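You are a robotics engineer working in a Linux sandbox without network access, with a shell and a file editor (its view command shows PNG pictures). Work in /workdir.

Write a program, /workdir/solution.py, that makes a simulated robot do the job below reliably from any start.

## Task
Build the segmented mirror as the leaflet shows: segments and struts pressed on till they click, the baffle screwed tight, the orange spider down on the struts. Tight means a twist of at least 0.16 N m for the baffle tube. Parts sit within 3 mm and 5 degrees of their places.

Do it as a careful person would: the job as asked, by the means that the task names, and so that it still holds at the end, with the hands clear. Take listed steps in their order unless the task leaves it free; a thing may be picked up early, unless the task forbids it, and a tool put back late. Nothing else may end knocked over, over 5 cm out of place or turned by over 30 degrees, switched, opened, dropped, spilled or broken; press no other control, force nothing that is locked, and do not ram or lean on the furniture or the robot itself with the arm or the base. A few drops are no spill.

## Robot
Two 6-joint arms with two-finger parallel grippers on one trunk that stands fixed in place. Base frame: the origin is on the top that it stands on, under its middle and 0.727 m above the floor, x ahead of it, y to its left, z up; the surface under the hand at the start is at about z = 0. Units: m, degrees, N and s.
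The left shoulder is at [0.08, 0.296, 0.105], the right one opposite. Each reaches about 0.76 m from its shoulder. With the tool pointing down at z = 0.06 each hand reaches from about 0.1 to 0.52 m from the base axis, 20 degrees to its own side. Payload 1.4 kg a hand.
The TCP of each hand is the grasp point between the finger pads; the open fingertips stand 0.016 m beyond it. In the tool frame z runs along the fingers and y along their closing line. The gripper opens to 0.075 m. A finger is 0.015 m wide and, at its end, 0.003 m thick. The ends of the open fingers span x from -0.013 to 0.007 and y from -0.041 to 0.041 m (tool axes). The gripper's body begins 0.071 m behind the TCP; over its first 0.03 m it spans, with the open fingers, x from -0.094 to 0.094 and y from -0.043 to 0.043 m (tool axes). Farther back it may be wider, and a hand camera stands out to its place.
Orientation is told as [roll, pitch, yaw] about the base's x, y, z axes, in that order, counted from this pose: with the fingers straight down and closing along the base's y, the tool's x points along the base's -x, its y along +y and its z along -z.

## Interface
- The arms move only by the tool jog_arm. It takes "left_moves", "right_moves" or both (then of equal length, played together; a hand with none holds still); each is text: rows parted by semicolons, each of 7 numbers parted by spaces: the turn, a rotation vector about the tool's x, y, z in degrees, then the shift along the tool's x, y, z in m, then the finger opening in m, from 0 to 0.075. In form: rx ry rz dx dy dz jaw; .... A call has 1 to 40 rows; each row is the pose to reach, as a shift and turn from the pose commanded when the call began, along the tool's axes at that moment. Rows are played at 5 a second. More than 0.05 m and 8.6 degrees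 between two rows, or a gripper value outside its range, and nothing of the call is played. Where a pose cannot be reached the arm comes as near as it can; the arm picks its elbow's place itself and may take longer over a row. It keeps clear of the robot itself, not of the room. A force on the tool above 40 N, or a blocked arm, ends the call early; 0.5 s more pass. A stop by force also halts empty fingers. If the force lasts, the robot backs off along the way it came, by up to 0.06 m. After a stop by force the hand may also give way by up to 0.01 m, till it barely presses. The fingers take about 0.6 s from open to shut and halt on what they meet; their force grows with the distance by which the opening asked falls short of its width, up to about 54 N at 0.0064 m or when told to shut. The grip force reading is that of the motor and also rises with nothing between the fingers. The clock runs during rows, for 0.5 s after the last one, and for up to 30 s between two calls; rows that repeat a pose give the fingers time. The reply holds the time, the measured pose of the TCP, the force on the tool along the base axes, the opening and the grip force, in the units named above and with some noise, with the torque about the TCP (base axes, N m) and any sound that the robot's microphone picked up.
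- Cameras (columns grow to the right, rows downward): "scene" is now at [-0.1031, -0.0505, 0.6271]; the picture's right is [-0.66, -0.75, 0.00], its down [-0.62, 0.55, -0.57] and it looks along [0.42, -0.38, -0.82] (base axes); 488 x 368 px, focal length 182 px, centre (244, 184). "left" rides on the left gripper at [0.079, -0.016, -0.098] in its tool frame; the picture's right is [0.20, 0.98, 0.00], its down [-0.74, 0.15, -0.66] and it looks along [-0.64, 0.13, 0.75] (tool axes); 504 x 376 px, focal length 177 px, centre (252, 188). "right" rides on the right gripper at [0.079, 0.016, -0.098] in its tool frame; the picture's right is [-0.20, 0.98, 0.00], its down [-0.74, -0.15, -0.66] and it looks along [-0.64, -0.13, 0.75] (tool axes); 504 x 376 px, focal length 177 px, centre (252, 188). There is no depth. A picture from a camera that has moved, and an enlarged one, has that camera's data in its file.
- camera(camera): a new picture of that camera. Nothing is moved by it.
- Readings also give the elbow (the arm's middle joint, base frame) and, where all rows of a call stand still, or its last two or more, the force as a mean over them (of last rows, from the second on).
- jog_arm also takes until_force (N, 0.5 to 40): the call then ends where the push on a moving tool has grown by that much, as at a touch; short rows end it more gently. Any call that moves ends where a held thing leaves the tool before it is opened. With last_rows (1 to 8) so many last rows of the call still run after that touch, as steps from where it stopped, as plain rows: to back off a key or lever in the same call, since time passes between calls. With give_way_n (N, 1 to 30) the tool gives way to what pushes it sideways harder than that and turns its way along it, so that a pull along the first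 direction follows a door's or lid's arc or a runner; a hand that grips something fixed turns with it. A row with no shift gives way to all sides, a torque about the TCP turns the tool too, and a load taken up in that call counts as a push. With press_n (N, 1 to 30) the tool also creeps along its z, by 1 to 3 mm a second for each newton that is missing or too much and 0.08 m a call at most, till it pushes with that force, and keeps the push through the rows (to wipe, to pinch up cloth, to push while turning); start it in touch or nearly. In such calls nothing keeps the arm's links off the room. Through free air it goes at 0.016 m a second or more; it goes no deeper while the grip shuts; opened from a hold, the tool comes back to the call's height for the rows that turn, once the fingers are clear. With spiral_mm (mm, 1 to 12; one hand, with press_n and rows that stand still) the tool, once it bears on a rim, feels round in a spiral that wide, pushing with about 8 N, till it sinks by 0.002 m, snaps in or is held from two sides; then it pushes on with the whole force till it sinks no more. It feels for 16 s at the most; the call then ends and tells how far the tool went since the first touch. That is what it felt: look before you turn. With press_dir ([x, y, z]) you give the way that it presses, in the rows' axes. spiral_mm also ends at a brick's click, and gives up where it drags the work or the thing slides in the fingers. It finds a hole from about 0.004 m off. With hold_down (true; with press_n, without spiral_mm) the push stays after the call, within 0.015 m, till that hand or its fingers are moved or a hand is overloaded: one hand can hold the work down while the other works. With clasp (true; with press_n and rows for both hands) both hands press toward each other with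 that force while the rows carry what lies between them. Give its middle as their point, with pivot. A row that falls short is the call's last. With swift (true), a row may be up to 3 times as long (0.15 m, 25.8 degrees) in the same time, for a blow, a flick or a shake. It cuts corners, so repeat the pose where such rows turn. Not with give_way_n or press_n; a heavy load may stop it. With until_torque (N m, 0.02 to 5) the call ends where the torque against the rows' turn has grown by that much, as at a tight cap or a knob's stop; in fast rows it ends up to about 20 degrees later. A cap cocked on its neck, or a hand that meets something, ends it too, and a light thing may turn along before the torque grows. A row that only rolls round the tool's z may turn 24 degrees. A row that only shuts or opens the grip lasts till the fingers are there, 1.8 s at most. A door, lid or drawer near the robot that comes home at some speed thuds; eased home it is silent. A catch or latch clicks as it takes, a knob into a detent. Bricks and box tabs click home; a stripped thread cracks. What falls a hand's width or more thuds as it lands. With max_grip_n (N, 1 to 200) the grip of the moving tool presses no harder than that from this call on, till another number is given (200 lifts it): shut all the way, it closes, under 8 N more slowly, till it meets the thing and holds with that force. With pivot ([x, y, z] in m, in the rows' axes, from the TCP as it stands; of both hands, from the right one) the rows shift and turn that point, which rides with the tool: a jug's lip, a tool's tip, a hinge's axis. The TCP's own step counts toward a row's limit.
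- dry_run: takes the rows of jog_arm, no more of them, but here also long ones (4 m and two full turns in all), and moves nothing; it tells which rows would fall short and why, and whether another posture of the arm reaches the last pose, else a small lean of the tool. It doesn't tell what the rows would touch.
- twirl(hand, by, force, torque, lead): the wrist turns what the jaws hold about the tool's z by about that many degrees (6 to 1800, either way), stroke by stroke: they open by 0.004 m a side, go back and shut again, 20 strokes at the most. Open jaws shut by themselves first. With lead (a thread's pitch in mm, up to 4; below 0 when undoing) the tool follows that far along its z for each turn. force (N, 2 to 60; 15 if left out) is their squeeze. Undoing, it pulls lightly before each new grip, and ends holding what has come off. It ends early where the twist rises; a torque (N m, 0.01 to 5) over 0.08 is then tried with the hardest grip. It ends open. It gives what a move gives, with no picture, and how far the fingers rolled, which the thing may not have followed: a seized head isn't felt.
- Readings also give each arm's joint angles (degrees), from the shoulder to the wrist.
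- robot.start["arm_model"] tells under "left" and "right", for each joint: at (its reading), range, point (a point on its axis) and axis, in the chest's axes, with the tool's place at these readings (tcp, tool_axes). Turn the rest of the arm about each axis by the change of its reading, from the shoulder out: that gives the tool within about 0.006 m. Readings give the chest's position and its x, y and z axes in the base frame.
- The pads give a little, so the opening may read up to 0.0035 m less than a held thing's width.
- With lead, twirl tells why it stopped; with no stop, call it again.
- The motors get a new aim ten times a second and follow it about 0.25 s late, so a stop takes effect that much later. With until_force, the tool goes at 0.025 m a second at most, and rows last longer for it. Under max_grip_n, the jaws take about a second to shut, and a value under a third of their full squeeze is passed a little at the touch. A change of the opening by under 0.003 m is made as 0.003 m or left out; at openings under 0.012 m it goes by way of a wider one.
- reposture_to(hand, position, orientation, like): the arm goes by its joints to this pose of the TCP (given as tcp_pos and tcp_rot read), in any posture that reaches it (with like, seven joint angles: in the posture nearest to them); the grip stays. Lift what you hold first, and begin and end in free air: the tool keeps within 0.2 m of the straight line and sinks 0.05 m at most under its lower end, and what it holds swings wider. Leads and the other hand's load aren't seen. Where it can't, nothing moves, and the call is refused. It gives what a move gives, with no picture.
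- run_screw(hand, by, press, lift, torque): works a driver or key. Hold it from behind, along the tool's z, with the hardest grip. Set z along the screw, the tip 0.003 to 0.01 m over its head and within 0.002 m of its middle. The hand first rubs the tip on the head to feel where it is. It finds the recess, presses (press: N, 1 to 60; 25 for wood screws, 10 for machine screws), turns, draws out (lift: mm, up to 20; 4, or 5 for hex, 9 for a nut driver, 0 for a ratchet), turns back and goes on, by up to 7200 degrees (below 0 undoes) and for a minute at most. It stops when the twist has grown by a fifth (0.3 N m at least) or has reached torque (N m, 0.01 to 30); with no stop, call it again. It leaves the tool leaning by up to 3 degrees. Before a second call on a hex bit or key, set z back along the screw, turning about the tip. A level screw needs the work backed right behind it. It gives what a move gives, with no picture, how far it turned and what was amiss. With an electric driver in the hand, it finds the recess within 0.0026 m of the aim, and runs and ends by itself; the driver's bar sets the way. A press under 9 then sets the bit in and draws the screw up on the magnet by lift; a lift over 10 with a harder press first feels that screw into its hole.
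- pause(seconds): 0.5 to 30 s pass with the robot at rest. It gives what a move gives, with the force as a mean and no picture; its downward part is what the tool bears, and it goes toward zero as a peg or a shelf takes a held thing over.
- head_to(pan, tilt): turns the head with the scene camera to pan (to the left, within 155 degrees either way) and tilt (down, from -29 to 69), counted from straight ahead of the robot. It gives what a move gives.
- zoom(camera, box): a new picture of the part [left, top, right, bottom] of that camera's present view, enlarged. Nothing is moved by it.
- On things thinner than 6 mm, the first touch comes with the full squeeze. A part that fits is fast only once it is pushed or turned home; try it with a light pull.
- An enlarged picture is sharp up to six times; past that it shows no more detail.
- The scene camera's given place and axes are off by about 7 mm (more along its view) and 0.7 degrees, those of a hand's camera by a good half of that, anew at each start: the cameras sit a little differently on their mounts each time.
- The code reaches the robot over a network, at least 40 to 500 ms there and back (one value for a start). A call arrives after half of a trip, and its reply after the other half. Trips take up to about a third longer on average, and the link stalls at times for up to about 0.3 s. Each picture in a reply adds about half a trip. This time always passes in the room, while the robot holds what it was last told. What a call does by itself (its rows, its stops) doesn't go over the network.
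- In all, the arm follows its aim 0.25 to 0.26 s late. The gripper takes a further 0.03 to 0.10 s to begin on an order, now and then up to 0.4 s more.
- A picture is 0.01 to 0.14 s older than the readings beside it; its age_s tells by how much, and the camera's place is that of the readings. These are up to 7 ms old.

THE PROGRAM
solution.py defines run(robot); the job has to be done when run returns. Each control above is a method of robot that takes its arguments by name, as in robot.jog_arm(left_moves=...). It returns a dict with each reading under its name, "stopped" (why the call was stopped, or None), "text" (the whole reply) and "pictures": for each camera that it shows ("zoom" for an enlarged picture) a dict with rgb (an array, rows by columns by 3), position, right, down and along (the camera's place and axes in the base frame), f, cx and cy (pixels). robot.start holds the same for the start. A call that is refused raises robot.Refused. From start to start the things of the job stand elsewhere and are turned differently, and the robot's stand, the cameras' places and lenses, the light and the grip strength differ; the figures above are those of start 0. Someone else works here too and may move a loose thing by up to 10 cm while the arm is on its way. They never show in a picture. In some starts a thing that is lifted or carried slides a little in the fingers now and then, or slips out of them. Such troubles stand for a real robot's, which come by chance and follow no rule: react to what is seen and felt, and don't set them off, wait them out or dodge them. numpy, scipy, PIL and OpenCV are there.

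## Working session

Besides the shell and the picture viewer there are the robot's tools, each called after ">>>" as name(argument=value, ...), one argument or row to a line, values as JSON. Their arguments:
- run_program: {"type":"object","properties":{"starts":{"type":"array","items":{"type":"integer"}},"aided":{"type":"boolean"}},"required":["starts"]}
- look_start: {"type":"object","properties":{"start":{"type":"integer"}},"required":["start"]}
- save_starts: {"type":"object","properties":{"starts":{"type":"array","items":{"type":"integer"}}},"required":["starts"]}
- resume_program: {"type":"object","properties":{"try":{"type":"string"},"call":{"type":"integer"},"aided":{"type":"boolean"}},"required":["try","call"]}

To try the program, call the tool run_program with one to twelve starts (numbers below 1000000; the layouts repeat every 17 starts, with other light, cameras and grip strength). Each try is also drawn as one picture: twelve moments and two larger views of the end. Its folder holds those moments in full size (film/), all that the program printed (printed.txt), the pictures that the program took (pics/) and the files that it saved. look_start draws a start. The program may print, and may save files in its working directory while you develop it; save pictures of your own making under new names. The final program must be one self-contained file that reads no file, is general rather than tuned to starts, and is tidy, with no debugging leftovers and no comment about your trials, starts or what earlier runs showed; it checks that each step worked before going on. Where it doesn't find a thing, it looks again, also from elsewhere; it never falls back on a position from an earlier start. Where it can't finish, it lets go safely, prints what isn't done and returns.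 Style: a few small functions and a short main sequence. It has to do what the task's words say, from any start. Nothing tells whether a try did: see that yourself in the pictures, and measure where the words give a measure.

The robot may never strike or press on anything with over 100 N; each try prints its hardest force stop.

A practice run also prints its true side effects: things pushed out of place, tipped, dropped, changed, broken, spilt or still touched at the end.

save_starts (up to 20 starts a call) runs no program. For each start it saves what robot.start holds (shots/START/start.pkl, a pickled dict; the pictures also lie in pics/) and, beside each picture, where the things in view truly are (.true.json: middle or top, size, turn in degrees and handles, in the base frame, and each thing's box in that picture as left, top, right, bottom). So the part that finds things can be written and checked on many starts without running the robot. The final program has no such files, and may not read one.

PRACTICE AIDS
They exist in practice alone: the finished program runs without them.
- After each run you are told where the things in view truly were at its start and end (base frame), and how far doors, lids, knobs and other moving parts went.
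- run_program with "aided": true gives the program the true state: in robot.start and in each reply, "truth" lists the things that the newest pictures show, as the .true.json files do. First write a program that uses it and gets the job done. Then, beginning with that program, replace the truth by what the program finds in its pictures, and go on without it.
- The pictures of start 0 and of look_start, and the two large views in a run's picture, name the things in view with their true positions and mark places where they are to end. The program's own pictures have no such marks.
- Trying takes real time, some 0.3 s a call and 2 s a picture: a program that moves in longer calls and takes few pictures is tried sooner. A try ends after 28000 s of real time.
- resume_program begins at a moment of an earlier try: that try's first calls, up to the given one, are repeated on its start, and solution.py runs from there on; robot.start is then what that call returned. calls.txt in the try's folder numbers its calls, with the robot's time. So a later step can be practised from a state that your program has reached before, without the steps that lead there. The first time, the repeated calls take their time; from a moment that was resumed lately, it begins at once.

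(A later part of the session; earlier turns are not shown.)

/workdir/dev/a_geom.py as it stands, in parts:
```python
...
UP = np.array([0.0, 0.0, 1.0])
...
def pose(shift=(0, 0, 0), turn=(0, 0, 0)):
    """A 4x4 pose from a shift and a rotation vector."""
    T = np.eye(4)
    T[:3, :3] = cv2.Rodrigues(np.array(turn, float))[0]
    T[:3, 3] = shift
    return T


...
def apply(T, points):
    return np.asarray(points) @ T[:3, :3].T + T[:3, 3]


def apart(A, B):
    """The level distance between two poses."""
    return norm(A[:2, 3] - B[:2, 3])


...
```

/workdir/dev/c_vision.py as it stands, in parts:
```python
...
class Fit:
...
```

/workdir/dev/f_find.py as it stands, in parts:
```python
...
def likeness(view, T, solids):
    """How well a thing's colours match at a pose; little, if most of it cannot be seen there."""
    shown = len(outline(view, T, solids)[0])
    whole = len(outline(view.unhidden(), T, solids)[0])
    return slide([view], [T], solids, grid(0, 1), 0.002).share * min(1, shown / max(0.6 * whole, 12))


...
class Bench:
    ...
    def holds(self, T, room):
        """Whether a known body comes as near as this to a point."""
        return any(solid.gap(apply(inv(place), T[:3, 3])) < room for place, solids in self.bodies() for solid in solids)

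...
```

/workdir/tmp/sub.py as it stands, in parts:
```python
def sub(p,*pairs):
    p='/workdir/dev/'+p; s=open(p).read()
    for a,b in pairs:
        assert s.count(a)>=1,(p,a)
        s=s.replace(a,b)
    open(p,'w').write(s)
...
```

```bash
cd /workdir; cat dev/f_find.py
```

```text
from e_plan import *  #dev


# ---------------------------------------------------------------- finding things

def pinpoint(view, guess, kind, depth, solids=None):
    """Fit a thing that stands upright, starting from a rough guess whose height is good to a depth."""
    solids, twist = solids or kind.solids, 8 * (kind.turns != ROUND)
    T = slide([view], turned(guess, *range(-twist, twist + 1, 2)), solids, grid(0.02, 0.0025)).pose
    T = fit([view], T, solids, (0.01, 0.01, depth, 0.005, 0.005, 0.1), 0.005).pose
    return fit([view], T, solids, (0.003, 0.003, depth / 2, 0.005, 0.005, 0.05), 0.002)


def likeness(view, T, solids):
    """How well a thing's colours match at a pose; little, if most of it cannot be seen there."""
    shown = len(outline(view, T, solids)[0])
    whole = len(outline(view.unhidden(), T, solids)[0])
    return slide([view], [T], solids, grid(0, 1), 0.002).share * min(1, shown / max(0.6 * whole, 12))


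def search(look, kind, centre, radius, wanted=1, allowed=lambda T: True):
    """Up to so many things of a kind round a centre: spotted in a whole picture, proved in a close one."""
    whole, found = look(), []
    places = spots(whole, kind.colour, kind.height, kind.size, centre, radius)
    guesses = [upright(place + UP * PLATE_TOP * (kind is BACKPLATE)) for place in places]
    yaws = np.arange(0, 360 / kind.turns, kind.yaw_step)
    rough = [slide([whole], turned(T, *yaws), kind.solids, grid(0.8 * kind.size, 0.004), 0.004)
             for T in list(filter(allowed, guesses))[:wanted + 11]]
    for match in sorted(rough, key=lambda m: -m.share)[:wanted + 2]:
        T = match.pose
        if match.share > 0.2 and len(found) < wanted and allowed(T) and all(apart(T, F) > 0.04 for F in found):
            view = look(box_round(T, kind.solids, 0.03))
            refine = lambda guess: pinpoint(view, guess, kind, 0.008 if kind is BACKPLATE else 0.0003)
            best = refine(T)
            best = max([best] + [refine(best.pose @ rival) for rival in kind.rivals], key=strength)
            print("   ", kind.name, round(match.share, 2), fmt(best.pose), round(best.share, 2), best.count, round(likeness(view, best.pose, kind.solids), 2))  #dbg
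            if best.share + likeness(view, best.pose, kind.solids) > 1.1:
                found.append(best.pose)
    return found


def resting(attitude, part):
    """A part's pose as it rests in this attitude with its middle over the origin."""
    T = attitude @ pose(-UP * part.length / 2)
    return raised(T, -min(apply(T, solid.corners)[:, 2].min() for solid in part.solids))


def fallen_poses(part, lean):
    """The ways that a part may lie on the origin, leaning by so many degrees."""
    spins = np.arange(0, 360 / part.turns, max(part.yaw_step, 8)) if lean < 60 else [0]
    headings = range(0, 360, 10 if len(spins) == 1 else 40) if lean else [0]
    return np.array([resting(spun, part) for heading in headings
                     for spun in turned(upright((0, 0, 0), heading * DEG) @ pose(turn=(0, lean * DEG, 0)), *spins)])


def squared(T):
    """The pose made quite upright, if it stands nearly so on the bench."""
    return upright(T[:3, 3], yaw_of(T)) if tilt_of(T) < 7 * DEG and T[2, 3] < 0.009 else T


def wrong_way_round(view, T, part):
    """Whether the fine detail that marks one end of a part shows at its other end."""
    fine = ndimage.gaussian_gradient_magnitude(np.log(view.rgb.sum(2) + 30), 1.0)

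    def detail(place, points):
        points = apply(place, points)
        pixels = view.pixels(points)
        sunk = (points - view.camera[:3, 3]) @ view.camera[:3, 2] - view.first_hit(pixels, [(place, part.solids), *view.bodies])[1]
        shown = view.inside(pixels, 3) & (sunk < 0.003)
        return np.median(sample(fine, pixels[shown])) + 1e-4 if shown.sum() > 5 else np.nan

    if not part.mark:
        return False
    marked, plain, least = part.mark
    right, wrong = (detail(place, marked) / detail(place, plain) for place in (T, T @ end_for_end(part.length)))
    print("    ends", right, wrong)  #dbg
    return wrong > least or right < least / 2.3


def fit_fallen(views, guess, part, doubt=1.0):
    """Fit a part that may lie anyhow."""
    middle = pose(UP * part.length / 2)
    spread = doubt * np.array([0.005] * 3 + [0.15, 0.15, 1e-4 if part.turns == ROUND else 0.15])
    found = fit(views, guess @ middle, placed(inv(middle), part.solids), spread, 0.006 * doubt)
    return Fit(found.pose @ inv(middle), found.share, found.count)


def find_leaflet(views, plate):
    """The backplate's pose with its x axis toward the leaflet, and the leaflet's pose."""
    options = []
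    for frame, across in itertools.product(turned(plate, 0, 120, 240), np.arange(-0.16, 0.17, 0.08)):
        guesses = turned(frame @ pose((0.225, across, -PLATE_TOP)), *range(-102, -77, 4))
        options.append((slide(views, guesses, PAGE, grid(0.048, 0.008), 0.008), frame))
    match, frame = max(options, key=lambda option: strength(option[0]))
    print("    leaflet", fmt(inv(frame) @ match.pose), match.share, match.count, sorted(round(strength(o[0])) for o in options)[-6:])  #dbg
    if match.share < 0.15:
        raise Trouble("the leaflet was not found")
    return frame, fit(views, match.pose, PAGE, (0.01, 0.01, 0.001, 0.002, 0.002, 0.05), 0.008).pose


@dataclass(eq=False)
class Thing:
    kind: Kind
    pose: np.ndarray
    views: tuple = ()   # that show how it lies, if it has fallen


class Bench:
    """What stands where, as the working arm has it, and the looking that keeps this up to date."""

    def __init__(self, robot):
        self.robot, self.arms = robot, [Arm(robot, side) for side in ("left", "right")]
        self.scene, self.skew = robot.start["pictures"]["scene"], np.eye(4)
        self.fixed = [(np.eye(4), MAST)] + [(pose(arm.chain.base), ARM_FOOT) for arm in self.arms]
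        self.arm = self.plate = self.rack = self.held = self.grip = None
        self.built, self.loose, self.stands, self.tried = list(PLATE), [], [], []

    def bodies(self, without=()):
        """All that may hide something or be run into, but for the working arm."""
        bodies = self.fixed + [(np.eye(4), arm.solids()) for arm in self.arms if arm is not self.arm]
        bodies += [(T, solids) for T, solids in ((self.plate, self.built), (self.rack, RACK)) if T is not None]
        return [body for body in bodies + [(thing.pose, thing.kind.solids) for thing in self.loose]
                if not any(body[0] is T for T in without)]

    def obstacles(self, without=(), level=0.0):
        """The same with the bench's top, which counts as high as a strut until the rack is found."""
        top = block((-1, 1), (-1, 1), (-0.1, 0.135 if self.rack is None else level))
        return self.bodies(without) + [(np.eye(4), [top]), (self.plate, WALL), (pose(self.arm.chain.base), SHOULDER)]

    def from_above(self, points=None):
        picture = photograph(self.robot, "scene", View(self.scene, self.skew @ told_camera(self.scene)), points)
        if points is None:
            self.scene = picture
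        own = [(np.eye(4), self.arm.solids())] if self.arm else []
        return View(picture, self.skew @ told_camera(picture), self.bodies() + own)

    def from_hand(self, points=None, without=()):
        return self.arm.look(points, self.bodies(without))

    def go(self, goal, load=(), room=-0.002):
        """Bring the tool to a pose by a clear way."""
        posture, ok = self.arm.reaches(goal)
        balls = np.vstack([hand_balls(self.arm.jaw, self.arm.mount[:3, 3]), *load])
        if not ok[0] or clearance(self.arm, posture, balls, self.obstacles())[0] < room:
            raise Trouble("a pose is out of reach")
        if not self.arm.follow(route(self.arm, posture[0], balls, self.obstacles())):
            raise Trouble("the arm was stopped on its way")

    def find_backplate(self):
        """Draw both arms in, find the backplate and choose the arm that stands nearest to it."""
        for arm in self.arms:
            draw_in(arm)
        pan, tilt = self.robot.start["head pan, tilt"]
        for turn in (0, 45, -45, 90, -90):
            if turn:
                self.robot.head_to(pan=float(np.clip(pan + turn, -150, 150)), tilt=55)
            for self.plate in search(self.from_above, BACKPLATE, (0.25, 0), 0.6):
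                self.skew = pose(UP * (PLATE_TOP - self.plate[2, 3]))
                self.plate = upright(apply(self.skew, self.plate[:3, 3]), yaw_of(self.plate))
                self.arm = min(self.arms, key=lambda arm: apart(pose(arm.chain.base), self.plate))
                return
        raise Trouble("the backplate was not found")

    def calibrate(self):
        """Learn the arm's errors from views of the backplate, and find the leaflet in the same views."""
        arm, first, views = self.arm, self.plate, []
        heading = bearing(self.plate[:3, 3] - arm.chain.base)
        for back, height, yaw, tilt in ((0.01, 0.16, 0, 15), (0.01, 0.085, 0, 0), (0, 0.08, 75, 0),
                                        (0, 0.08, -75, 0), (0, 0.1, 0, 28), (0.01, 0.165, 0, 15)):
            tip = self.plate[:3, 3] * (1, 1, 0) - polar(back, heading, -height)
            arm.follow(arm.reaches(grasp_pose(tip, heading + yaw * DEG, tilt * DEG))[0])
            if len(views) == 1:
                arm.find_fingers()
            views.append((arm.look(), arm.read_q))
            if len(views) > 1:
                self.sight_backplate(views[-1][0], first=not arm.sightings)
        for view, read_q in views:
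            view.camera = arm.camera(read_q)
            view.bodies = [(arm.tool_at(read_q), hand_solids(OPEN)), (self.plate, PLATE)]
        first = upright(first[:3, 3], yaw_of(self.plate) - wrapped(yaw_of(self.plate) - yaw_of(first), 60 * DEG))
        self.skew = self.plate @ inv(first) @ self.skew
        self.plate, leaflet = find_leaflet([view for view, _ in views[1:]] + [self.from_above()], self.plate)
        self.fixed.append((leaflet, TENT))

    def sight_backplate(self, view, first):
        """Fit the backplate in a view of the hand camera and put the arm's errors right by it."""
        starts = itertools.product((0, 60), (-0.012, 0, 0.012)) if first else [(0, 0)]
        guesses = [raised(T, rise) for turn, rise in starts for T in turned(self.plate, *range(turn - 6, turn + 7, 3))]
        rough, spread = slide([view], guesses, PLATE, grid(0.036 if first else 0.021, 0.003)), [0.01] * 3 + [0.05] * 3
        seen = max((fit([view], fit([view], T, PLATE, spread, 0.006).pose, PLATE, spread, 0.002)
                    for T in turned(rough.pose, 0, 60)[:1 + first]), key=strength)
        print("    plate", fmt(seen.pose), round(rough.share, 2), round(seen.share, 2), seen.count)  #dbg
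        if seen.share > 0.7:
            self.arm.sightings.append((self.arm.read_q, inv(view.camera) @ seen.pose))
            self.plate = self.arm.calibrate(seen.pose)

    def holds(self, T, room):
        """Whether a known body comes as near as this to a point."""
        return any(solid.gap(apply(inv(place), T[:3, 3])) < room for place, solids in self.bodies() for solid in solids)

    def free_for(self, T, room=0.012):
        """Whether a thing that is not yet known could stand here."""
        local = apply(inv(self.plate), T[:3, 3])
        return -0.32 < local[0] < 0.36 and norm(local[:2]) > 0.098 + room and not self.holds(raised(T, 0.01), room)

    def look_for(self, kind, wanted, look):
        """Search one view for more things of a kind, and note them."""
        for T in search(look, kind, self.plate[:2, 3], 0.58, wanted, self.free_for) if wanted > 0 else []:
            self.stands.append(T[:3, 3].copy())
            if kind is FULL_RACK:
                self.rack = T
                self.loose += [Thing(STRUT, T @ cup) for cup in CUPS]
            else:
                self.loose.append(Thing(kind, T))

    def missing(self, kind, count):
        return int(self.rack is None) if kind is FULL_RACK else count - sum(t.kind is kind for t in self.loose)

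    def views_of(self, point):
        """Pictures of a point's surroundings from the hand camera, from three sides."""
        heading, views = bearing(point - self.arm.chain.base), []
        for turn in (60, 0, -60):
            for tilt, distance in itertools.product((10, 30, -15, 45), (0.14, 0.1, 0.19)):
                try:
                    self.go(backed(grasp_pose(point, heading + turn * DEG, tilt * DEG), distance), room=0.015)
                except Trouble:
                    continue
                views.append(self.from_hand())
                break
        return views

    def suspects(self, views, part, centre, radius):
        """Patches of a part's colour that no known thing accounts for."""
        places = []
        for view in views:
            found = spots(view, part.colour, 0.012, part.size, centre, radius)
            hits = view.first_hit(view.pixels(found + 0.012 * UP), view.bodies)[0]
            for place in [p for p, hit in zip(found, hits) if not hit or hit.colour not in (part.colour, None)][:4]:
                if all(norm(place - other) > max(0.02, part.length / 3) for other in places):
                    places.append(place)
        return places

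    def find_fallen(self, part, views, places):
        """The best fit of a part that lies anyhow near one of these places, on the bench or on the backplate."""
        rough, top = [], 0.16 if part is SPIDER else 0.052
        for place, lean in itertools.product(places, part.leans):
            heights = np.arange(0, top if apart(pose(place), self.plate) < 0.16 else 0.01, 0.008)
            shifts = (grid(max(0.024, 0.4 * part.length), 0.004) + UP * heights[:, None, None]).reshape(-1, 3)
            rough.append(slide(views, pose(place) @ fallen_poses(part, lean), part.solids, shifts, 0.004))
        fits = [fit_fallen(views, fit_fallen(views, match.pose @ rival, part).pose, part, 0.4)
                for match in sorted(rough, key=strength)[-6:] for rival in [np.eye(4), *part.rivals]]
        for f in sorted(fits, key=strength): print("    fallen", fmt(f.pose @ pose(UP * part.length / 2)), round(f.share, 2), f.count, self.holds(f.pose @ pose(UP * part.length / 2), -0.001))  #dbg
        fits = [found for found in fits if not self.holds(found.pose @ pose(UP * part.length / 2), -0.001)]
        return max(fits, key=strength, default=Fit(None, 0, 0))

    def seek(self, part, last_seen):
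        """Find a part that has been dropped or moved: close by at first, then wherever the scene camera hints."""
        for point in itertools.chain([apply(last_seen, UP * part.length / 2) * (1, 1, 0)], self.hints(part)):
            views = self.views_of(point + 0.015 * UP)
            SEEKS.append((part.name, point, [v.index for v in views], truth(self.robot, ""), [t.pose for t in self.loose]))  #dbg
            checkpoint(self, f"seek{len(SEEKS)}", views)  #dbg
            found = views and self.find_fallen(part, views, [point] + self.suspects(views, part, point, 0.16))
            if found and found.share > 0.55:
                if part.mark and found.pose[:3, 2] @ last_seen[:3, 2] < 0:
                    found.pose = found.pose @ end_for_end(part.length)
                self.loose.append(Thing(part, squared(found.pose), tuple(views)))
                return

    def hints(self, part):
        """Places where the scene camera sees something like a stray part, the likeliest first."""
        view = self.from_above()
        places = [p for p in self.suspects([view], part, self.plate[:2, 3], 0.55) if self.free_for(pose(p), 0)]
        guesses = [T for lean in part.leans for T in fallen_poses(part, lean)]
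        shifts = grid(max(0.024, 0.4 * part.length), 0.004)
        matches = [slide([view], pose(place) @ guesses, part.solids, shifts, 0.004) for place in places]
        for match in sorted(matches, key=strength, reverse=True)[:3]:
            yield apply(match.pose, UP * part.length / 2) * (1, 1, 0)

    def step_back(self, swing):
        """Draw the hand in and up, swung by so many degrees from the backplate; tell whether it got there."""
        heading = bearing(self.plate[:3, 3] - self.arm.chain.base) + swing * DEG
        for radius in (0.18, 0.25):
            try:
                self.go(grasp_pose(self.arm.chain.base + polar(radius, heading, 0.175), heading, 20 * DEG), room=0.015)
            except Trouble:
                continue
            return True
        return False

    def survey(self, needs):
        """Look round with both cameras, from one place after another, until these things are known."""
        for swing in (None, 45, -45, 90, -90, 20, -20, 0):
            if swing is not None and not self.step_back(swing):
                continue
            for look in (self.from_above, self.from_hand):
                whole = look()
                for kind, count in needs.items():
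                    whole.bodies = self.bodies() + whole.bodies
                    self.look_for(kind, self.missing(kind, count), lambda p=None: whole if p is None else look(p))
                if all(self.missing(*need) <= 0 for need in needs.items()):
                    return
```

```bash
cd /workdir; cat dev/g_job.py dev/h_run.py
```

```text
from f_find import *  #dev


# ---------------------------------------------------------------- choosing a grip

def holds(part, grip, tilt):
    """The tool's poses in a part's axes: a row of headings for each turn of the part that looks alike."""
    tip = grip.tip + UP * np.copysign(0.006 * np.sin(tilt * DEG), np.cos(tilt * DEG))
    row = [backed(grasp_pose(tip, heading * DEG, tilt * DEG), -grip.depth) for heading in grip.headings]
    return alike(np.eye(4), part)[:, None] @ row


def alike(T, part):
    return np.array(turned(T, *np.arange(0, 360, 360 / part.turns)))


def merit(bench, part, grip, tools, without=()):
    """How well each tool pose suits for taking or leaving a part; minus infinity where it does not."""
    arm, shape, tools = bench.arm, tools.shape[:-2], tools.reshape(-1, 4, 4)
    stages = [backed(tools, share * part.standoff) for share in (0, 0.2, 0.5, 1)] + [raised(tools, part.lead + 0.025)]
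    q, ok = arm.reaches(stages)
    q, ok = q.reshape(len(stages), -1, 6), ok.reshape(len(stages), -1).all(0)
    ok &= np.ptp(q, axis=0).max(1) < 60 * DEG
    room = np.full(len(tools), -np.inf)
    if ok.any():
        balls = np.vstack([hand_balls(grip.width + spare, arm.mount[:3, 3]) for spare in (-0.002, 0.014)])
        rooms = clearance(arm, q[:, ok].reshape(-1, 6), balls, bench.obstacles(without, -0.006))
        room[ok] = rooms.reshape(len(stages), -1).min(0)
    score = 100 * np.minimum(room, 0.008) - 0.2 * q[0, :, 5] ** 2 - 2 * np.maximum(q[0, :, 2] - 142 * DEG, 0)
    for tool in bench.tried:
        miss = inv(tool) @ tools
        same = (norm(miss[:, :3, 3], axis=1) < 0.02) & (norm(turn_of(miss), axis=1) < 18 * DEG)
        score -= same * (4 if without else 2)
    return np.where(room > (-0.002 if without else 0.001), score, -np.inf).reshape(shape)


def choose(bench, part, place):
    """The loose part and the grip that suit best for a place, or else for bringing a part to a better spot."""
    options, things = [], [thing for thing in bench.loose if thing.kind is part]
    things = [thing for thing in things if apart(thing.pose, bench.plate) < 0.1] or things
    for rank, (grip, tilt) in enumerate((grip, tilt) for grip in part.grips for tilt in grip.tilts):
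        tools, there = holds(part, grip, tilt), -2.5 if abs(tilt) < STEEPEST else -6
        if grip is part.grips[0]:
            there = np.maximum(merit(bench, part, grip, place @ tools).max(0), there)
        for thing in things:
            scores = merit(bench, part, grip, thing.pose @ tools, [thing.pose]) + there
            options.append((scores.max() - 0.15 * rank, thing, grip, tools.reshape(-1, 4, 4)[scores.argmax()]))
        score, *choice = max(options, key=lambda option: option[0])
        if rank >= 2 and score > 0.5:
            break
    if score == -np.inf:
        raise Trouble(f"no {part.name} can be gripped")
    print("  choose", part.name, fmt(choice[0].pose), "tilt", round(hold_tilt(inv(choice[2]))), "score", round(score, 2))  #dbg
    return choice


def hold_tilt(in_hand):
    """By how many degrees the hand leans on a part that sits thus in it."""
    return np.arctan2(-in_hand[0, 2], -in_hand[2, 2]) / DEG


def good_places(bench, places):
    """Those places that suit the part as it sits in the fingers, the best first and each in its best turn."""
    part = bench.held.kind
    options = np.array([alike(place, part) for place in places]).reshape(-1, part.turns, 4, 4)
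    scores = merit(bench, part, bench.grip, options @ inv(bench.held.pose)) if len(options) else []
    ranking = sorted(zip(scores, options), key=lambda pair: -pair[0].max())
    return [turns[score.argmax()] for score, turns in ranking if score.max() > -3.1]


def easy_to_take(bench, part, place):
    """Whether a part that rests here can be gripped so that it can be brought a step nearer to its seat."""
    lean = tilt_of(place) / DEG
    return any(merit(bench, part, grip, place @ holds(part, grip, tilt)).max() > -1
               for grip in (part.grips[:1] if lean < 1 else part.grips)
               for tilt in grip.tilts if abs(tilt) < max(STEEPEST, lean - 30))


# ---------------------------------------------------------------- taking a part

def locate(bench, thing):
    """Put a loose thing's pose right from a close look; look round for it if it is gone."""
    part, known = thing.kind, thing.pose.copy()
    racked = [other for other in bench.loose if other.kind is STRUT and not other.views
              and any(apart(other.pose, bench.rack @ cup) < 0.005 for cup in CUPS)]
    group = [(thing.pose, part.solids)]
    if thing in racked:
        group = [(other.pose, STICK) for other in racked] + [(bench.rack, RACK)]
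    solids = [solid for T, pieces in group for solid in placed(inv(known) @ T, pieces)]
    view = bench.from_hand(box_round(known, part.solids, 0.03), [T for T, _ in group])
    if tilt_of(known) > 5 * DEG:
        seen = fit_fallen([view], fit_fallen([view, *thing.views], known, part).pose, part, 0.2)
    else:
        seen = pinpoint(view, known, part, 0.004, solids)
        if thing not in racked:
            seen.pose = upright(seen.pose[:3, 3], yaw_of(seen.pose))
    print("    locate", fmt(inv(known) @ seen.pose), round(seen.share, 2), seen.count, round(likeness(view, seen.pose, solids), 2))  #dbg
    if seen.share + likeness(view, seen.pose, solids) < (0.8 if thing.views else 1.1):
        bench.loose.remove(thing)
        bench.seek(part, known)
        raise Trouble(f"the {part.name} was not where it had been")
    for T, _ in group:
        T[:] = seen.pose @ inv(known) @ T
    if thing.views and wrong_way_round(view, thing.pose, part):
        thing.pose = squared(thing.pose @ end_for_end(part.length))
        raise Trouble(f"the {part.name} lies the other way round")


def gripping(bench):
    return abs(bench.arm.width + 0.001 - bench.grip.width) < 0.004


def check_grip(bench):
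    if not gripping(bench):
        raise Trouble(f"the {bench.held.kind.name} is not in the fingers")


PADS = pose((0, 0, 0.008))


def fit_held(view, tool, held, swing=33):
    """How a part sits in the fingers now: much as before, slid down, or also swung between the pads."""
    pads, solids = tool @ PADS, placed(inv(PADS) @ held.pose, held.kind.solids)
    aside, sinks = np.cross(pads[:3, 1], UP), -UP * np.arange(-0.004, 0.025, 0.001)[:, None]
    pitched = [pads @ pose(turn=(0, pitch * DEG, 0)) for pitch in range(-swing, swing + 1, 3)]
    sunk = slide([view], [pads], solids, sinks, 0.001)
    swung = slide([view], pitched, solids, np.vstack([sinks[::2] + aside * x for x in (-0.002, 0, 0.002)]), 0.0015)
    options = []
    for guess, reach, pitch, odds in ((pads, 0.001, 0.002, 1), (pads, 0.003, 0.002, 1),
                                      (sunk.pose, 0.003, 0.002, 0.9), (swung.pose, 0.004, 0.1, 0.8)):
        found = fit([view], guess, solids, (0.001, 0.0005, 0.001, 0.01, pitch, 0.01), reach)
        options.append((odds * strength(found) / (1 + (aside @ (found.pose - pads)[:3, 3] / 0.008) ** 2), found))
    best = max(options, key=lambda option: option[0])[1]
    k = [o[1] is best for o in options].index(True); print("    held", k, fmt(inv(pads) @ best.pose), f"{best.share:.2f} {best.count}", [round(o[0]) for o in options], "SLID" * int(norm((best.pose - pads)[:3, 3]) > 0.003 or k == 3))  #dbg
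    if best.share > 0.35:
        return inv(tool) @ best.pose @ inv(PADS) @ held.pose
    if swing < 90:
        return fit_held(view, tool, held, 90)
    raise Trouble(f"the {held.kind.name} cannot be made out in the fingers")


def look_at_held(bench, *others):
    """Measure the held part anew, in a picture that also shows it at these other poses."""
    arm, held, before = bench.arm, bench.held, bench.held.pose
    check_grip(bench)
    view = bench.from_hand(np.vstack([box_round(T, held.kind.solids, 0.025) for T in (arm.tool @ before, *others)]))
    held.pose = fit_held(view, arm.tool, held)
    if norm(turn_of(inv(before) @ held.pose)) > 10 * DEG:
        raise Trouble(f"the {held.kind.name} has turned in the fingers")
    return view


def lift(bench):
    """Lift the gripped part; first draw it out if it has slid under the backplate's rim."""
    arm, part = bench.arm, bench.held.kind
    balls = apply(inv(bench.plate) @ arm.tool @ bench.held.pose, np.array(part.balls)[:, :3])
    covered = 0.117 - norm(balls[balls[:, 2] < -0.012, :2], axis=1).min(initial=1)
    if covered > 0:
        arm.shift(pose(polar(covered, bearing(arm.tool[:3, 3] - bench.plate[:3, 3]), 0.002)) @ arm.tool)
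    arm.shift(raised(arm.tool, part.lead + 0.025))


def pick(bench, part, place):
    """Take a part of this kind and lift it."""
    arm = bench.arm
    thing, bench.grip, hold = choose(bench, part, place)
    bench.tried.append(thing.pose @ hold)
    arm.jaw = bench.grip.width + 0.014
    bench.go(backed(thing.pose @ hold, part.standoff))
    for distance in (part.standoff / 2, 0):
        locate(bench, thing)
        if not arm.shift(backed(thing.pose @ hold, distance)):
            raise Trouble(f"the hand was stopped on its way to the {part.name}")
        arm.settle(backed(thing.pose @ hold, distance), within=0.001)
    arm.grip(0)
    bench.loose.remove(thing)
    bench.held = Thing(part, inv(arm.tool) @ thing.pose, thing.views)
    check_grip(bench)
    bench.tried.pop()
    lift(bench)
    look_at_held(bench)


# ---------------------------------------------------------------- setting a part down

def carry(bench, goal):
    """Bring the held part to a pose by a clear way."""
    balls = np.array(bench.held.kind.balls)
    balls[:, :3] = apply(bench.held.pose, balls[:, :3])
    bench.go(goal @ inv(bench.held.pose), [balls])


def bring(bench, goal):
    """Take the held part straight to a pose close by, and exactly so."""
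    arm, held = bench.arm, bench.held
    if not arm.shift(goal @ inv(held.pose)):
        raise Trouble(f"the {held.kind.name} was stopped on its way")
    arm.settle(goal @ inv(held.pose), held.pose[:3, 3], 0.0007)


def lower(bench, place, depth=0.004, give=0.005):
    """Take the held part straight down to a depth below its place, or till it is held up; tell its height."""
    arm = bench.arm
    offset = lambda: (arm.tool @ bench.held.pose)[:3, 3] - place[:3, 3]
    slack = arm.read[2, 3] - arm.aim[2, 3]
    for _ in range(100):
        borne = arm.read[2, 3] - arm.aim[2, 3] - slack > give or norm(arm.force) > 25
        if borne or offset()[2] < -depth or not arm.send([pose(np.r_[-0.6 * offset()[:2], -0.002]) @ arm.aim]):
            break
        print("      lower", np.round(offset() * 1e3, 1), "lag", round((arm.read[2, 3] - arm.aim[2, 3] - slack) * 1e3, 1), arm.force)  #dbg
    check_grip(bench)
    return offset()[2]


def let_go(bench):
    """Ease the push, open the fingers and draw the hand back."""
    arm, part = bench.arm, bench.held.kind
    arm.send([arm.read] * 2)
    arm.grip(bench.grip.width + 0.01)
    bench.held = None
    arm.shift(backed(arm.tool, part.standoff))


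def free_spot(bench):
    """A pose on the bench for the held part from which it is easy to grip, as nearly upright as can be."""
    arm, part = bench.arm, bench.held.kind
    ground = Solid([point * (1, 1, 0) + UP * z for point in (*bench.stands, arm.chain.base) for z in (-1, 1)])
    spots = [upright(arm.chain.base + polar(radius, angle), angle)
             for radius in np.arange(0.22, 0.43, 0.04) for angle in np.radians(range(-140, 141, 8))]
    spots = sorted((T for T in spots if ground.gap(T[:3, 3]) < 0 and bench.free_for(T, 0.05)),
                   key=lambda T: apart(T, arm.tool))
    for lean in (0, 90, 180):
        spins = range(0, 360, 15) if lean == 90 else range(0, 360 // part.turns, 20)
        attitudes = [resting(upright((0, 0, 0), spin * DEG) @ pose(turn=(0, lean * DEG, 0)), part) for spin in spins]
        for first in range(0, len(spots), 4):
            places = np.array([T @ attitude for T in spots[first:first + 4] for attitude in attitudes])
            places = places[room_round(places, np.array(part.balls), bench.bodies()) > 0.03]
            for place in good_places(bench, places):
                if easy_to_take(bench, part, place):
                    return place
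    raise Trouble(f"there is no spot to put the {part.name} down")


def put_down(bench):
    """Set the held part on a free spot of the bench, to take it anew."""
    arm, held = bench.arm, bench.held
    place = free_spot(bench)
    print("  put_down", fmt(place))  #dbg
    carry(bench, raised(place, held.kind.lead + 0.025))
    look_at_held(bench)
    bring(bench, raised(place, 0.01))
    lower(bench, place, 0.012, 0.004)
    T = arm.tool @ held.pose
    let_go(bench)
    if held.views or tilt_of(place) > DEG:
        bench.seek(held.kind, T)
    else:
        bench.loose.append(Thing(held.kind, upright(T[:3, 3], yaw_of(T))))


# ---------------------------------------------------------------- putting a part on

def sight_backplate(bench, view, part_pose, part):
    """The backplate's pose in a view that also shows a part."""
    view = copy.copy(view)
    view.bodies = [body for body in view.bodies if body[0] is not bench.plate] + [(part_pose, part.solids)]
    found = fit([view], bench.plate, bench.built, (0.003, 0.003, 0.001, 0.005, 0.005, 0.01), 0.004)
    print("      plate", fmt(inv(bench.plate) @ found.pose), round(found.share, 2), found.count)  #dbg
    if found.share < 0.35:
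        raise Trouble("the backplate cannot be made out")
    return found.pose


def sight_place(bench, seat):
    """A seat's pose, from the same picture as the held part's."""
    view = look_at_held(bench, bench.plate @ seat)
    return sight_backplate(bench, view, bench.arm.tool @ bench.held.pose, bench.held.kind) @ seat


def feel_for_seat(bench, place):
    """Feel round with a part that bears on the rim of its seat; tell where that leaves the seat."""
    arm = bench.arm
    arm.send([arm.read])
    arm.send([arm.aim] * 3, press_n=8, spiral_mm=4, press_dir=[float(c) for c in -arm.aim[2, :3]])
    print("      spiral", fmt(inv(place) @ arm.tool @ bench.held.pose), arm.reply["text"].split("\n")[-3:])  #dbg
    return pose(((arm.tool @ bench.held.pose)[:3, 3] - place[:3, 3]) * (1, 1, 0)) @ place


def press(bench):
    """Push the held part down till it clicks."""
    arm = bench.arm
    for _ in range(14):
        if any("snap" in sound or "click" in sound for sound in arm.heard):
            return
        if norm(arm.force) > 33 or not arm.send([raised(arm.aim, -0.0015)]):
            break
        print("      press", arm.force, arm.heard)  #dbg
    if not any("snap" in sound or "click" in sound for sound in arm.heard):
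        raise Trouble(f"the {bench.held.kind.name} did not click")


def sweep(bench, place):
    """The postures that turn the baffle clockwise as far as the arm can, from about where the hand is."""
    arm, tip = bench.arm, apply(place, BAFFLE.grips[0].tip)
    headings = bearing(tip - arm.chain.base) + np.radians(np.arange(110, -111, -10))
    tools = np.array([grasp_pose(tip, heading) for heading in headings])
    postures, ok = arm.reaches(tools)
    ok &= clearance(arm, postures, hand_balls(0.05, arm.mount[:3, 3]), bench.obstacles()) > 0.005
    if not ok.any():
        raise Trouble("the hand has no room to turn the baffle")
    stretches = ndimage.label(ok)[0]
    nearest = (norm(turn_of(inv(arm.tool) @ tools), axis=1) + 10 * ~ok).argmin()
    return postures[stretches == stretches[nearest]]


def stroke(bench, postures, **options):
    """Grip the baffle anew at the first posture and turn it through them; tell how far it went."""
    arm = bench.arm
    arm.send([arm.read])
    arm.grip(bench.grip.width + 0.013)
    arm.follow(postures[abs(postures - arm.q).max(1).argmin()::-1])
    arm.grip(0, force=30)
    check_grip(bench)
    arm.follow(postures, **options)
    return abs(arm.q - postures[0])[5]


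def resists(arm):
    """Whether what the fingers hold stands a firm twist."""
    arm.send([arm.aim @ pose(turn=(0, 0, 5 * DEG))] * 3)
    print("      proof", arm.reply[arm.side + "_ft_torque"])  #dbg
    return arm.twist > 0.33


def screw(bench, place):
    """Turn the baffle down its thread until it is tight; undo it if it jams at the start."""
    arm, postures, turns = bench.arm, sweep(bench, place), 0
    for _ in range(40):
        turns += stroke(bench, postures, until_torque=0.4) / (2 * np.pi)
        print("      stroke", round(turns * 360), arm.reply["stopped"], arm.reply[arm.side + "_ft_torque"], arm.force, fmt(inv(place) @ arm.tool))  #dbg
        if (arm.reply["stopped"] or arm.twist > 0.25) and resists(arm) or turns > 5:
            break
    if turns < 1.5:
        for _ in range(2 + int(2 * np.pi * turns / max(np.ptp(postures[:, 5]), 0.5))):
            stroke(bench, postures[::-1])
        raise Trouble("the baffle jammed on its thread")
    if arm.twist < 0.33:
        raise Trouble("the baffle does not get tight")


def check_seated(bench, part, seat):
    """See from a picture that a part sits on its seat; if not, it counts as loose again."""
    place = bench.plate @ seat
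    view = bench.from_hand(box_round(place, part.solids, 0.04))
    seen = max((fit_fallen([view], raised(place, rise), part, 0.5) for rise in (0, 0.006, 0.012)), key=strength)
    miss = inv(sight_backplate(bench, view, seen.pose, part) @ seat) @ seen.pose
    print("    seated", part.name, fmt(miss), round(seen.share, 2), seen.count)  #dbg
    if seen.share < 0.4:
        bench.seek(part, place)
    elif norm(miss[:3, 3]) > 0.004 or tilt_of(miss) > 2.5 * DEG:
        bench.loose.append(Thing(part, seen.pose, (view,)))
    else:
        return
    raise Trouble(f"the {part.name} is not down on its seat")


def put_on(bench, seat):
    """Set the held part on its seat, given in the backplate's axes, and make it fast."""
    arm, held, part = bench.arm, bench.held, bench.held.kind
    carry(bench, raised(bench.plate @ seat, part.lead + 0.025))
    bench.tried.append(bench.plate @ seat @ inv(held.pose))
    for height in (part.lead + 0.012, part.lead + 0.004):
        bring(bench, raised(sight_place(bench, seat), height))
    place = sight_place(bench, seat)
    place = pose(OFFSET) @ place  #dbg
    arm.heard.clear()
    if lower(bench, place) > part.lead / 2:
        place = feel_for_seat(bench, place)
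        if lower(bench, place) > part.lead / 2:
            raise Trouble(f"the {part.name} does not find its seat")
    if part is BAFFLE:
        screw(bench, place)
    elif part is not SPIDER:
        press(bench)
    let_go(bench)
    if part is SPIDER:
        check_seated(bench, part, seat)


def recover(bench):
    """After a mishap, come clear, and look for a part that has left the fingers."""
    arm, held = bench.arm, bench.held
    arm.send([arm.read])
    if held and gripping(bench):
        arm.shift(raised(arm.tool, held.kind.lead + 0.015))
    elif held:
        lost, bench.held = arm.tool @ held.pose, None
        print("      LOST at", fmt(lost), arm.width)  #dbg
        arm.grip(bench.grip.width + 0.014)
        arm.shift(backed(arm.tool, 0.04))
        bench.seek(held.kind, lost)
    elif arm.tool[2, 3] < 0.12:
        arm.shift(backed(arm.tool, 0.03))


def mount(bench, part, seat):
    """Fetch a part and put it on, trying again after each mishap."""
    bench.tried.clear()
    tilts = part.grips[0].tilts
    for _ in range(16):
        if not bench.held and bench.missing(part, 1) > 0:
            bench.survey({part: 1})
        if not bench.held and bench.missing(part, 1) > 0:
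            raise Trouble(f"no {part.name} is to be found")
        try:
            if not bench.held:
                pick(bench, part, bench.plate @ seat)
            fit_to_go = bench.grip is part.grips[0] and min(tilts) - 10 < hold_tilt(bench.held.pose) < max(tilts) + 6
            for place in good_places(bench, [bench.plate @ seat]) if fit_to_go else []:
                put_on(bench, inv(bench.plate) @ place)
                bench.built += placed(inv(bench.plate) @ place, part.solids)
                return
            put_down(bench)
        except Trouble as trouble:
            print(f"{trouble}; trying again")
            recover(bench)
    raise Trouble(f"the {part.name} could not be put on")


def stand_clear(bench):
    """Set down whatever is still held, and draw the hand back from the mirror."""
    arm = bench.arm
    if bench.held:
        try:
            put_down(bench)
        except Trouble:
            if bench.held:
                lower(bench, upright((arm.tool @ bench.held.pose)[:3, 3] * (1, 1, 0)), 0.02)
                let_go(bench)
    for swing in (0, 30, -30, 60, -60):
        if bench.step_back(swing):
            return


STEPS = ([(SEGMENT, peg) for peg in PEGS] + [(BAFFLE, pose(UP * 0.002))] + [(STRUT, socket) for socket in SOCKETS]
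         + [(SPIDER, pose(UP * 0.1165))])
OFFSET = (0, 0, 0)  #dbg
def run(robot):
    bench, steps = Bench(robot), list(STEPS)
    try:
        bench.find_backplate()
        bench.calibrate()
        bench.survey({FULL_RACK: 1, SEGMENT: 6, BAFFLE: 1, SPIDER: 1})
        if bench.rack is None:
            raise Trouble("the strut rack was not found")
        while steps:
            mount(bench, *steps[0])
            steps.pop(0)
        print("The mirror is built.")
    except (Trouble, robot.Refused) as trouble:
        print(f"Stopped: {trouble}. Not done:", ", ".join(part.name for part, _ in steps))
    if bench.arm:
        try:
            stand_clear(bench)
        except (Trouble, robot.Refused) as trouble:
            print(f"The hand is not clear: {trouble}.")
```

```bash
cd /workdir; cat dev/z_log.py; cat tmp/e.py; cat tmp/e_drop.py; cat tmp/e_x.py | head -80; cat tmp/brief.sh; cat tmp/sub.py
```

```text
import pickle, sys, time
LOG=[]; LIVE=[]
import builtins, os
def print(*a):
    if os.path.basename(sys.argv[0]).startswith('t') and os.getcwd()=='/workdir': builtins.print(*a)
    else:
        with open('log.txt','a') as f: builtins.print(*a,file=f)
def fmt(T): return f"{np.round(T[:3,3]*1e3,1)} {np.round(Rotation.from_matrix(T[:3,:3]).as_euler('xyz',degrees=True),2)}"
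np.set_printoptions(suppress=True,linewidth=200)
_note=Arm.note
def note(self,reply):
    r=_note(self,reply)
    extra=[l for l in r['text'].split('\n') if not l.startswith(('left_','right_','chest','head','clock')) and 'joints allow' not in l]
    extra=[l for l in extra if not l.startswith('stops so far')]
    if VERB or extra: print('   .',r['clock'],'tool',fmt(self.tool@POINTING_DOWN),'F',self.force,'w',self.width,r[self.side+'_finger_force'],extra)
    return r
Arm.note=note; VERB=True
_look=Arm.look
def look(self,*a,**k):
    v=_look(self,*a,**k); LOG.append(dict(rgb=v.rgb.astype('u1'),f=v.f,centre=v.centre,camera=v.camera,tool=self.tool,read_q=self.read_q,width=self.width,clock=self.reply['clock'],pic=None)); v.index=len(LOG)-1; return v
Arm.look=look
def save(**k): pickle.dump(dict(views=LOG,**k),open('log.pkl','wb'))
def truth(robot,name):
    return [t for t in robot.camera(camera='scene')['truth'] if name in t['name']]
def restore(robot,run,start,side='right'):
    L=pickle.load(open(f'/workdir/runs/{run}/log.pkl','rb')); S=pickle.load(open(f'/workdir/shots/{start}/start.pkl','rb'))
    class R: pass
    r=R(); r.start=S; a=Arm(r,side); a.robot=robot; a.error=L['error']; a.mount=L['mount']; a.note(robot.pause(seconds=0.5)); a.aim=a.read; a.jaw=OPEN if a.reply[side+'_finger_force']<5 else 0
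    return a,L['plate']

def truth_check(b):
    T=b.robot.camera(camera='scene').get('truth',[]); S=inv(b.skew)
    for t in b.loose:
        c=apply(S,t.pose[:3,3]); d=[(norm(np.array(u['centre'][:2])-c[:2]),u['name']) for u in T]
        print('  known',t.kind.name,fmt(t.pose),[(round(x*1e3),n) for x,n in sorted(d)[:1]])
    for u in T:
        if u['name']=='leaflet': print('  leaflet true',u['centre'],u['yaw'],'found',fmt(S@b.fixed[-1][0]))

import types, io
def _view(rgb,f,c,cam,bodies): return View(dict(rgb=rgb,f=f,cx=c[0]+.5,cy=c[1]+.5),cam,bodies)
class _P(pickle.Pickler):
    def persistent_id(self,o):
        if o is _view: return ('kind','_view')
        if o is ROBOT[0]: return ('robot',)
        if isinstance(o,Kind): return ('kind',[k for k,v in globals().items() if isinstance(v,Kind) and k.isupper() and v.name==o.name][0])
        if isinstance(o,type) and globals().get(o.__name__) is o and o.__module__==__name__: return ('kind',o.__name__)
    def reducer_override(self,o):
        if isinstance(o,View): return (_view,(o.rgb.astype('u1'),o.f,o.centre,o.camera,o.bodies))
        if type(o).__module__==__name__ and not isinstance(o,(type,Kind)): return (object.__new__,(type(o),),o.__dict__)
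        return NotImplemented
class _U(pickle.Unpickler):
    def persistent_load(self,p): return ROBOT[0] if p[0]=='robot' else globals()[p[1]]
ROBOT=[None]; CALLS=[0]
class Counting:
    def __init__(self,r): self._r=r; self.start=r.start; self.Refused=r.Refused
    def __getattr__(self,n):
        f=getattr(self._r,n)
        def g(**k):
            CALLS[0]+=1
            if CALLS[0]>1300 or time.process_time()>1500: raise SystemError('too many calls')
            return f(**k)
        return g
SEEKS=[]
def checkpoint(b,name,extra=None):
    b.extra=extra
    with open(f'cp_{name}.pkl','wb') as f: _P(f).dump((CALLS[0],b))
    b.extra=None
    print('== checkpoint',name,'call',CALLS[0],'clock',b.arm.reply['clock'])
def resume(robot,run,name):
    ROBOT[0]=robot; CALLS[0],b=_U(open(f'/workdir/runs/{run}/cp_{name}.pkl','rb')).load(); return b

FITS=[]; _fit=fit
def fit(views,guess,solids,spread,reach=0.004):
    r=_fit(views,guess,solids,spread,reach)
    idx=[v.index for v in views if hasattr(v,'index')]
    if idx: FITS.append(dict(views=idx,guess=guess,pose=r.pose,share=r.share,count=r.count,solids=[(s.corners,s.colour) for s in solids] if len(solids)<12 else len(solids),spread=spread))
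    return r
def save(**k): pickle.dump(dict(views=LOG,fits=FITS,seeks=SEEKS,**k),open('log.pkl','wb'))
RESUME=None
LAST=11
def run(robot):
    global VERB; VERB=False
    robot=ROBOT[0]=Counting(robot); b=None
    try:
        if RESUME: b=resume(robot,*RESUME); first=RESUME[1]
        else:
            b=Bench(robot); first=0
            b.find_backplate(); b.calibrate(); print('errors',np.round(b.arm.error[:12]/DEG,2),np.round(b.arm.error[12:]*1e3,1))
            b.survey({FULL_RACK:1,SEGMENT:6,BAFFLE:1,SPIDER:1}); truth_check(b)
        for k in range(first,LAST):
            checkpoint(b,k); mount(b,*STEPS[k])
        checkpoint(b,LAST); stand_clear(b); print('parked',fmt(b.arm.tool))
    except Trouble as t: print('FAILED',t)
    finally:
        save(error=b.arm and b.arm.error,mount=b.arm and b.arm.mount,plate=b.plate)
def drop(b,part,seat,where,tilt=0):
    pick(b,part,b.plate@seat); arm=b.arm
    if where is None: P=raised(free_spot(b),0.035)
    else:
        rad=bearing(b.loose[-1].pose[:3,3]-b.plate[:3,3])+where[1]*DEG if b.loose else 0
        Ps=np.array([upright(b.plate[:3,3]*(1,1,0)+polar(where[0],rad+d*DEG,where[2]),a*DEG) for d in (0,30,-30) for a in range(0,360,20)])
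        q,ok=arm.reaches(Ps@inv(b.held.pose)); P=Ps[(abs(q[:,5])+abs(q[:,4]-np.pi/2)+10*~ok+0.01*np.arange(len(q))).argmin()]
    carry(b,P)
    if tilt: arm.shift(arm.tool@pose(turn=(0,tilt*DEG,0)))
    print('#### drop',part.name,fmt(arm.tool@b.held.pose))
    arm.grip(0.07); n=len(b.loose); recover(b)
    print('#### truth',[(t['centre'],t['yaw'],t['tilt']) for t in SEEKS[-1][3] if part.name.split()[-1] in t['name']])
    if len(b.loose)>n: print('#### found',fmt(inv(b.skew)@b.loose[-1].pose@pose(UP*part.length/2)),b.loose[-1].kind.name)
def run(robot):
    global VERB; VERB=False
    robot=ROBOT[0]=Counting(robot); b=resume(robot,*RESUME)
    try:
        for k,where,tilt in CASES:
            part,seat=STEPS[k]
            others=[t for t in b.loose if t.kind is part]
            drop(b,part,seat,where,tilt); checkpoint(b,f'd{k}')
            hidden=[t for t in others if t in b.loose and not t.views]
            for t in hidden: t.kind=copy.copy(part)
            try: mount(b,part,seat)
            finally:
                for t in hidden: t.kind=part
            checkpoint(b,k+1)
    except Trouble as t: print('FAILED',t)
    finally: save()
def drop(b,part,seat,where,tilt=0):
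    pick(b,part,b.plate@seat); arm=b.arm
    if where is None: P=raised(free_spot(b),0.035)
    else:
        rad=bearing(b.loose[-1].pose[:3,3]-b.plate[:3,3])+where[1]*DEG if b.loose else 0
        Ps=np.array([upright(b.plate[:3,3]*(1,1,0)+polar(where[0],rad+d*DEG,where[2]),a*DEG) for d in (0,30,-30) for a in range(0,360,20)])
        q,ok=arm.reaches(Ps@inv(b.held.pose)); P=Ps[(abs(q[:,5])+abs(q[:,4]-np.pi/2)+10*~ok+0.01*np.arange(len(q))).argmin()]
    carry(b,P)
    if tilt: arm.shift(arm.tool@pose(turn=(0,tilt*DEG,0)))
    print('#### drop',part.name,fmt(arm.tool@b.held.pose))
    arm.grip(0.07); n=len(b.loose); recover(b)
    print('#### truth',[(t['centre'],t['yaw'],t['tilt']) for t in SEEKS[-1][3] if part.name.split()[-1] in t['name']])
    if len(b.loose)>n: print('#### found',fmt(inv(b.skew)@b.loose[-1].pose@pose(UP*part.length/2)),b.loose[-1].kind.name)
def run(robot):
    global VERB; VERB=False
    robot=ROBOT[0]=Counting(robot); b=resume(robot,*RESUME)
    try:
        for k,where,tilt in CASES:
            part,seat=STEPS[k]
            others=[t for t in b.loose if t.kind is part]
            drop(b,part,seat,where,tilt); checkpoint(b,f'd{k}')
            hidden=[t for t in others if t in b.loose and not t.views]
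            for t in hidden: t.kind=copy.copy(part)
            try: mount(b,part,seat)
            finally:
                for t in hidden: t.kind=part
            checkpoint(b,k+1)
    except Trouble as t: print('FAILED',t)
    finally: save()
RESUME=('027_start29',6); CASES=[(6,(0.07,0,0.075),0),(7,(0.11,60,0.06),5),(8,(0.05,0,0.075),5),(9,None,8),(10,(0.07,0,0.19),0)]
# usage: brief.sh runprefix : the notable lines of each log
for d in /workdir/runs/$1_start*; do echo "=== $(basename $d) last: $(grep checkpoint $d/log.txt | tail -1)"; grep -E "trying again|FAILED|SLID|LOST|spiral|stopped|reach" $d/log.txt | grep -v "torque grew" | cut -c1-${2:-200} | uniq | head -${3:-10}; head -c 1500 $d/printed.txt | tail -12; done
def sub(p,*pairs):
    p='/workdir/dev/'+p; s=open(p).read()
    for a,b in pairs:
        assert s.count(a)>=1,(p,a)
        s=s.replace(a,b)
    open(p,'w').write(s)
def between(p,a,b,new):
    p='/workdir/dev/'+p; s=open(p).read(); i=s.index(a); j=s.index(b,i+1) if b else len(s)
    open(p,'w').write(s[:i]+new+s[j:])
```

```bash
cd /workdir/tmp; cat > p60.py <<'EOF'
from sub import *
sub('f_find.py',
('''        fits = [found for found in fits if not self.holds(found.pose @ pose(UP * part.length / 2), -0.001)]
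        return max(fits, key=strength, default=Fit(None, 0, 0))
''','''        fits = [found for found in fits if found.share > 0.65 and self.may_lie(part, found.pose)]
        return max(fits, key=strength, default=None)

    def may_lie(self, part, T):
        """Whether a part could lie thus: outside of all known bodies, and on the bench or on the backplate."""
        middle = T @ pose(UP * part.length / 2)
        lowest = min(apply(T, solid.corners)[:, 2].min() for solid in part.solids)
        return not self.holds(middle, -0.001) and (abs(lowest) < 0.02 or apart(middle, self.plate) < 0.11)
'''),
("            if found and found.share > 0.55:\n","            if found:\n"),
("itertools.product((10, 30, -15, 45), (0.14, 0.1, 0.19))","itertools.product((10, 30, -15, 45, 60), (0.14, 0.1, 0.19))"),
("f.count, self.holds(f.pose @ pose(UP * part.length / 2), -0.001))  #dbg","f.count, self.may_lie(part, f.pose), [round(likeness(v, f.pose, part.solids), 2) for v in views])  #dbg"),
)
EOF
python3 p60.py; cd ..; grep -h "locate" runs/03[0-9]_*/log.txt | awk '{print $(NF-2), $(NF)}' | sort -n | head -40; cat tmp/t_stats.py; grep -h -A12 "checkpoint seek" runs/0[23][0-9]_*/log.txt | grep -E "fallen" | awk '{print $(NF-2), $(NF-1), $NF}' | sort -n | tail -150 | tr '\n' ';'
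```

```text
0.0 0.01
0.01 0
0.28 0.51
0.31 0.39
0.36 0.4
0.4 0.49
0.42 0.46
0.43 0.46
0.56 0.23
0.83 0.96
0.86 0.79
0.86 0.95
0.89 0.95
0.9 0.95
0.92 0.83
0.92 0.95
0.92 0.98
0.93 0.95
0.94 0.95
0.95 0.74
0.95 0.94
0.95 0.96
0.95 0.97
0.96 0.91
0.96 0.92
0.96 0.95
0.96 0.96
0.97 0.81
0.97 0.96
0.97 0.98
0.97 0.98
0.98 0.69
0.98 0.98
0.98 0.98
0.98 0.98
0.98 0.98
0.98 0.98
0.98 0.98
0.98 0.98
0.98 0.98
import re,glob,sys,numpy as np,collections
H=collections.defaultdict(list);P=collections.defaultdict(list);Lc=collections.defaultdict(list)
for f in sorted(sum((glob.glob(f'runs/{r}_start*/log.txt') for r in sys.argv[1:]),[])):
    part=None
    for l in open(f):
        m=re.match(r'  choose (\w+)',l)
        if m: part=m[1]
        m=re.match(r'    held \d \[(.*?)\] \[(.*?)\] (\S+) (\d+)',l)
        if m: H[part].append((float(m[3]),int(m[4]),f.split('/')[1]))
        m=re.match(r'      plate \[(.*?)\] \[(.*?)\] (\S+) (\d+)',l)
        if m: P[part].append((float(m[3]),int(m[4]),f.split('/')[1]))
        m=re.match(r'    locate \[(.*?)\] \[(.*?)\] (\S+) (\d+) (\S+)',l)
        if m: Lc[part].append((round(float(m[3])+float(m[5]),2),int(m[4]),f.split('/')[1]))
for name,D in (('held',H),('plate',P),('locate',Lc)):
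    for k,v in D.items():
        v=sorted(v); print(name,k,len(v),np.percentile([x[0] for x in v],[5,25,50]).round(2),v[:7])
0.81 119 False;0.81 119 False;0.82 119 False;0.82 119 False;0.82 121 False;0.82 121 False;0.82 121 False;0.82 121 False;0.82 121 False;0.82 160 False;0.83 92 False;0.83 92 False;0.84 109 False;0.84 123 False;0.84 123 False;0.84 138 False;0.84 43 False;0.84 92 False;0.85 110 False;0.85 125 False;0.85 93 False;0.85 95 False;0.85 95 False;0.86 115 False;0.86 115 False;0.86 126 False;0.86 95 False;0.86 96 False;0.87 47 False;0.88 116 False;0.88 178 False;0.88 46 False;0.89 48 False;0.9 132 False;0.9 132 False;0.9 132 False;0.9 132 False;0.9 47 False;0.9 47 False;0.91 120 False;0.91 120 False;0.91 133 False;0.91 133 False;0.92 121 False;0.93 108 False;0.93 112 False;0.93 112 False;0.93 122 False;0.93 122 False;0.93 123 False;0.93 123 False;0.93 136 False;0.93 136 False;0.93 136 False;0.93 136 False;0.93 136 False;0.93 136 False;0.93 137 False;0.93 137 False;0.93 194 False;0.93 194 False;0.93 194 False;0.94 108 False;0.94 108 False;0.94 114 False;0.94 123 False;0.94 123 False;0.94 137 False;0.94 137 False;0.94 137 False;0.94 137 False;0.94 137 False;0.94 137 False;0.94 137 False;0.94 138 False;0.94 138 False;0.94 138 False;0.94 138 False;0.94 138 False;0.94 138 False;0.94 138 False;0.94 145 False;0.94 145 False;0.94 182 False;0.94 182 False;0.94 182 False;0.95 119 False;0.95 119 False;0.95 138 False;0.95 138 False;0.95 138 False;0.95 139 False;0.95 139 False;0.95 139 False;0.95 139 False;0.95 139 False;0.95 139 False;0.95 139 False;0.95 139 False;0.95 139 False;0.95 139 False;0.95 139 False;0.95 139 False;0.95 140 False;0.95 140 False;0.95 140 False;0.95 140 False;0.96 140 False;0.96 140 False;0.96 141 False;0.96 141 False;0.96 141 False;0.96 141 False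;0.97 141 False;0.97 141 False;0.97 141 False;0.97 141 False;0.97 142 False;0.97 142 False;0.97 142 False;0.97 142 False;0.97 142 False;0.97 142 False;0.97 142 False;0.97 142 False;0.97 143 False;0.97 143 False;0.97 143 False;0.97 143 False;0.97 143 False;0.97 143 False;0.97 143 False;0.98 123 False;0.98 124 False;0.98 128 False;0.98 128 False;0.98 143 False;0.98 143 False;0.98 144 False;0.98 60 False;0.99 129 False;0.99 129 False;0.99 129 False;0.99 130 False;0.99 145 False;0.99 145 False;0.99 165 False;1.0 151 False;1.0 151 False;1.0 166 False;
```

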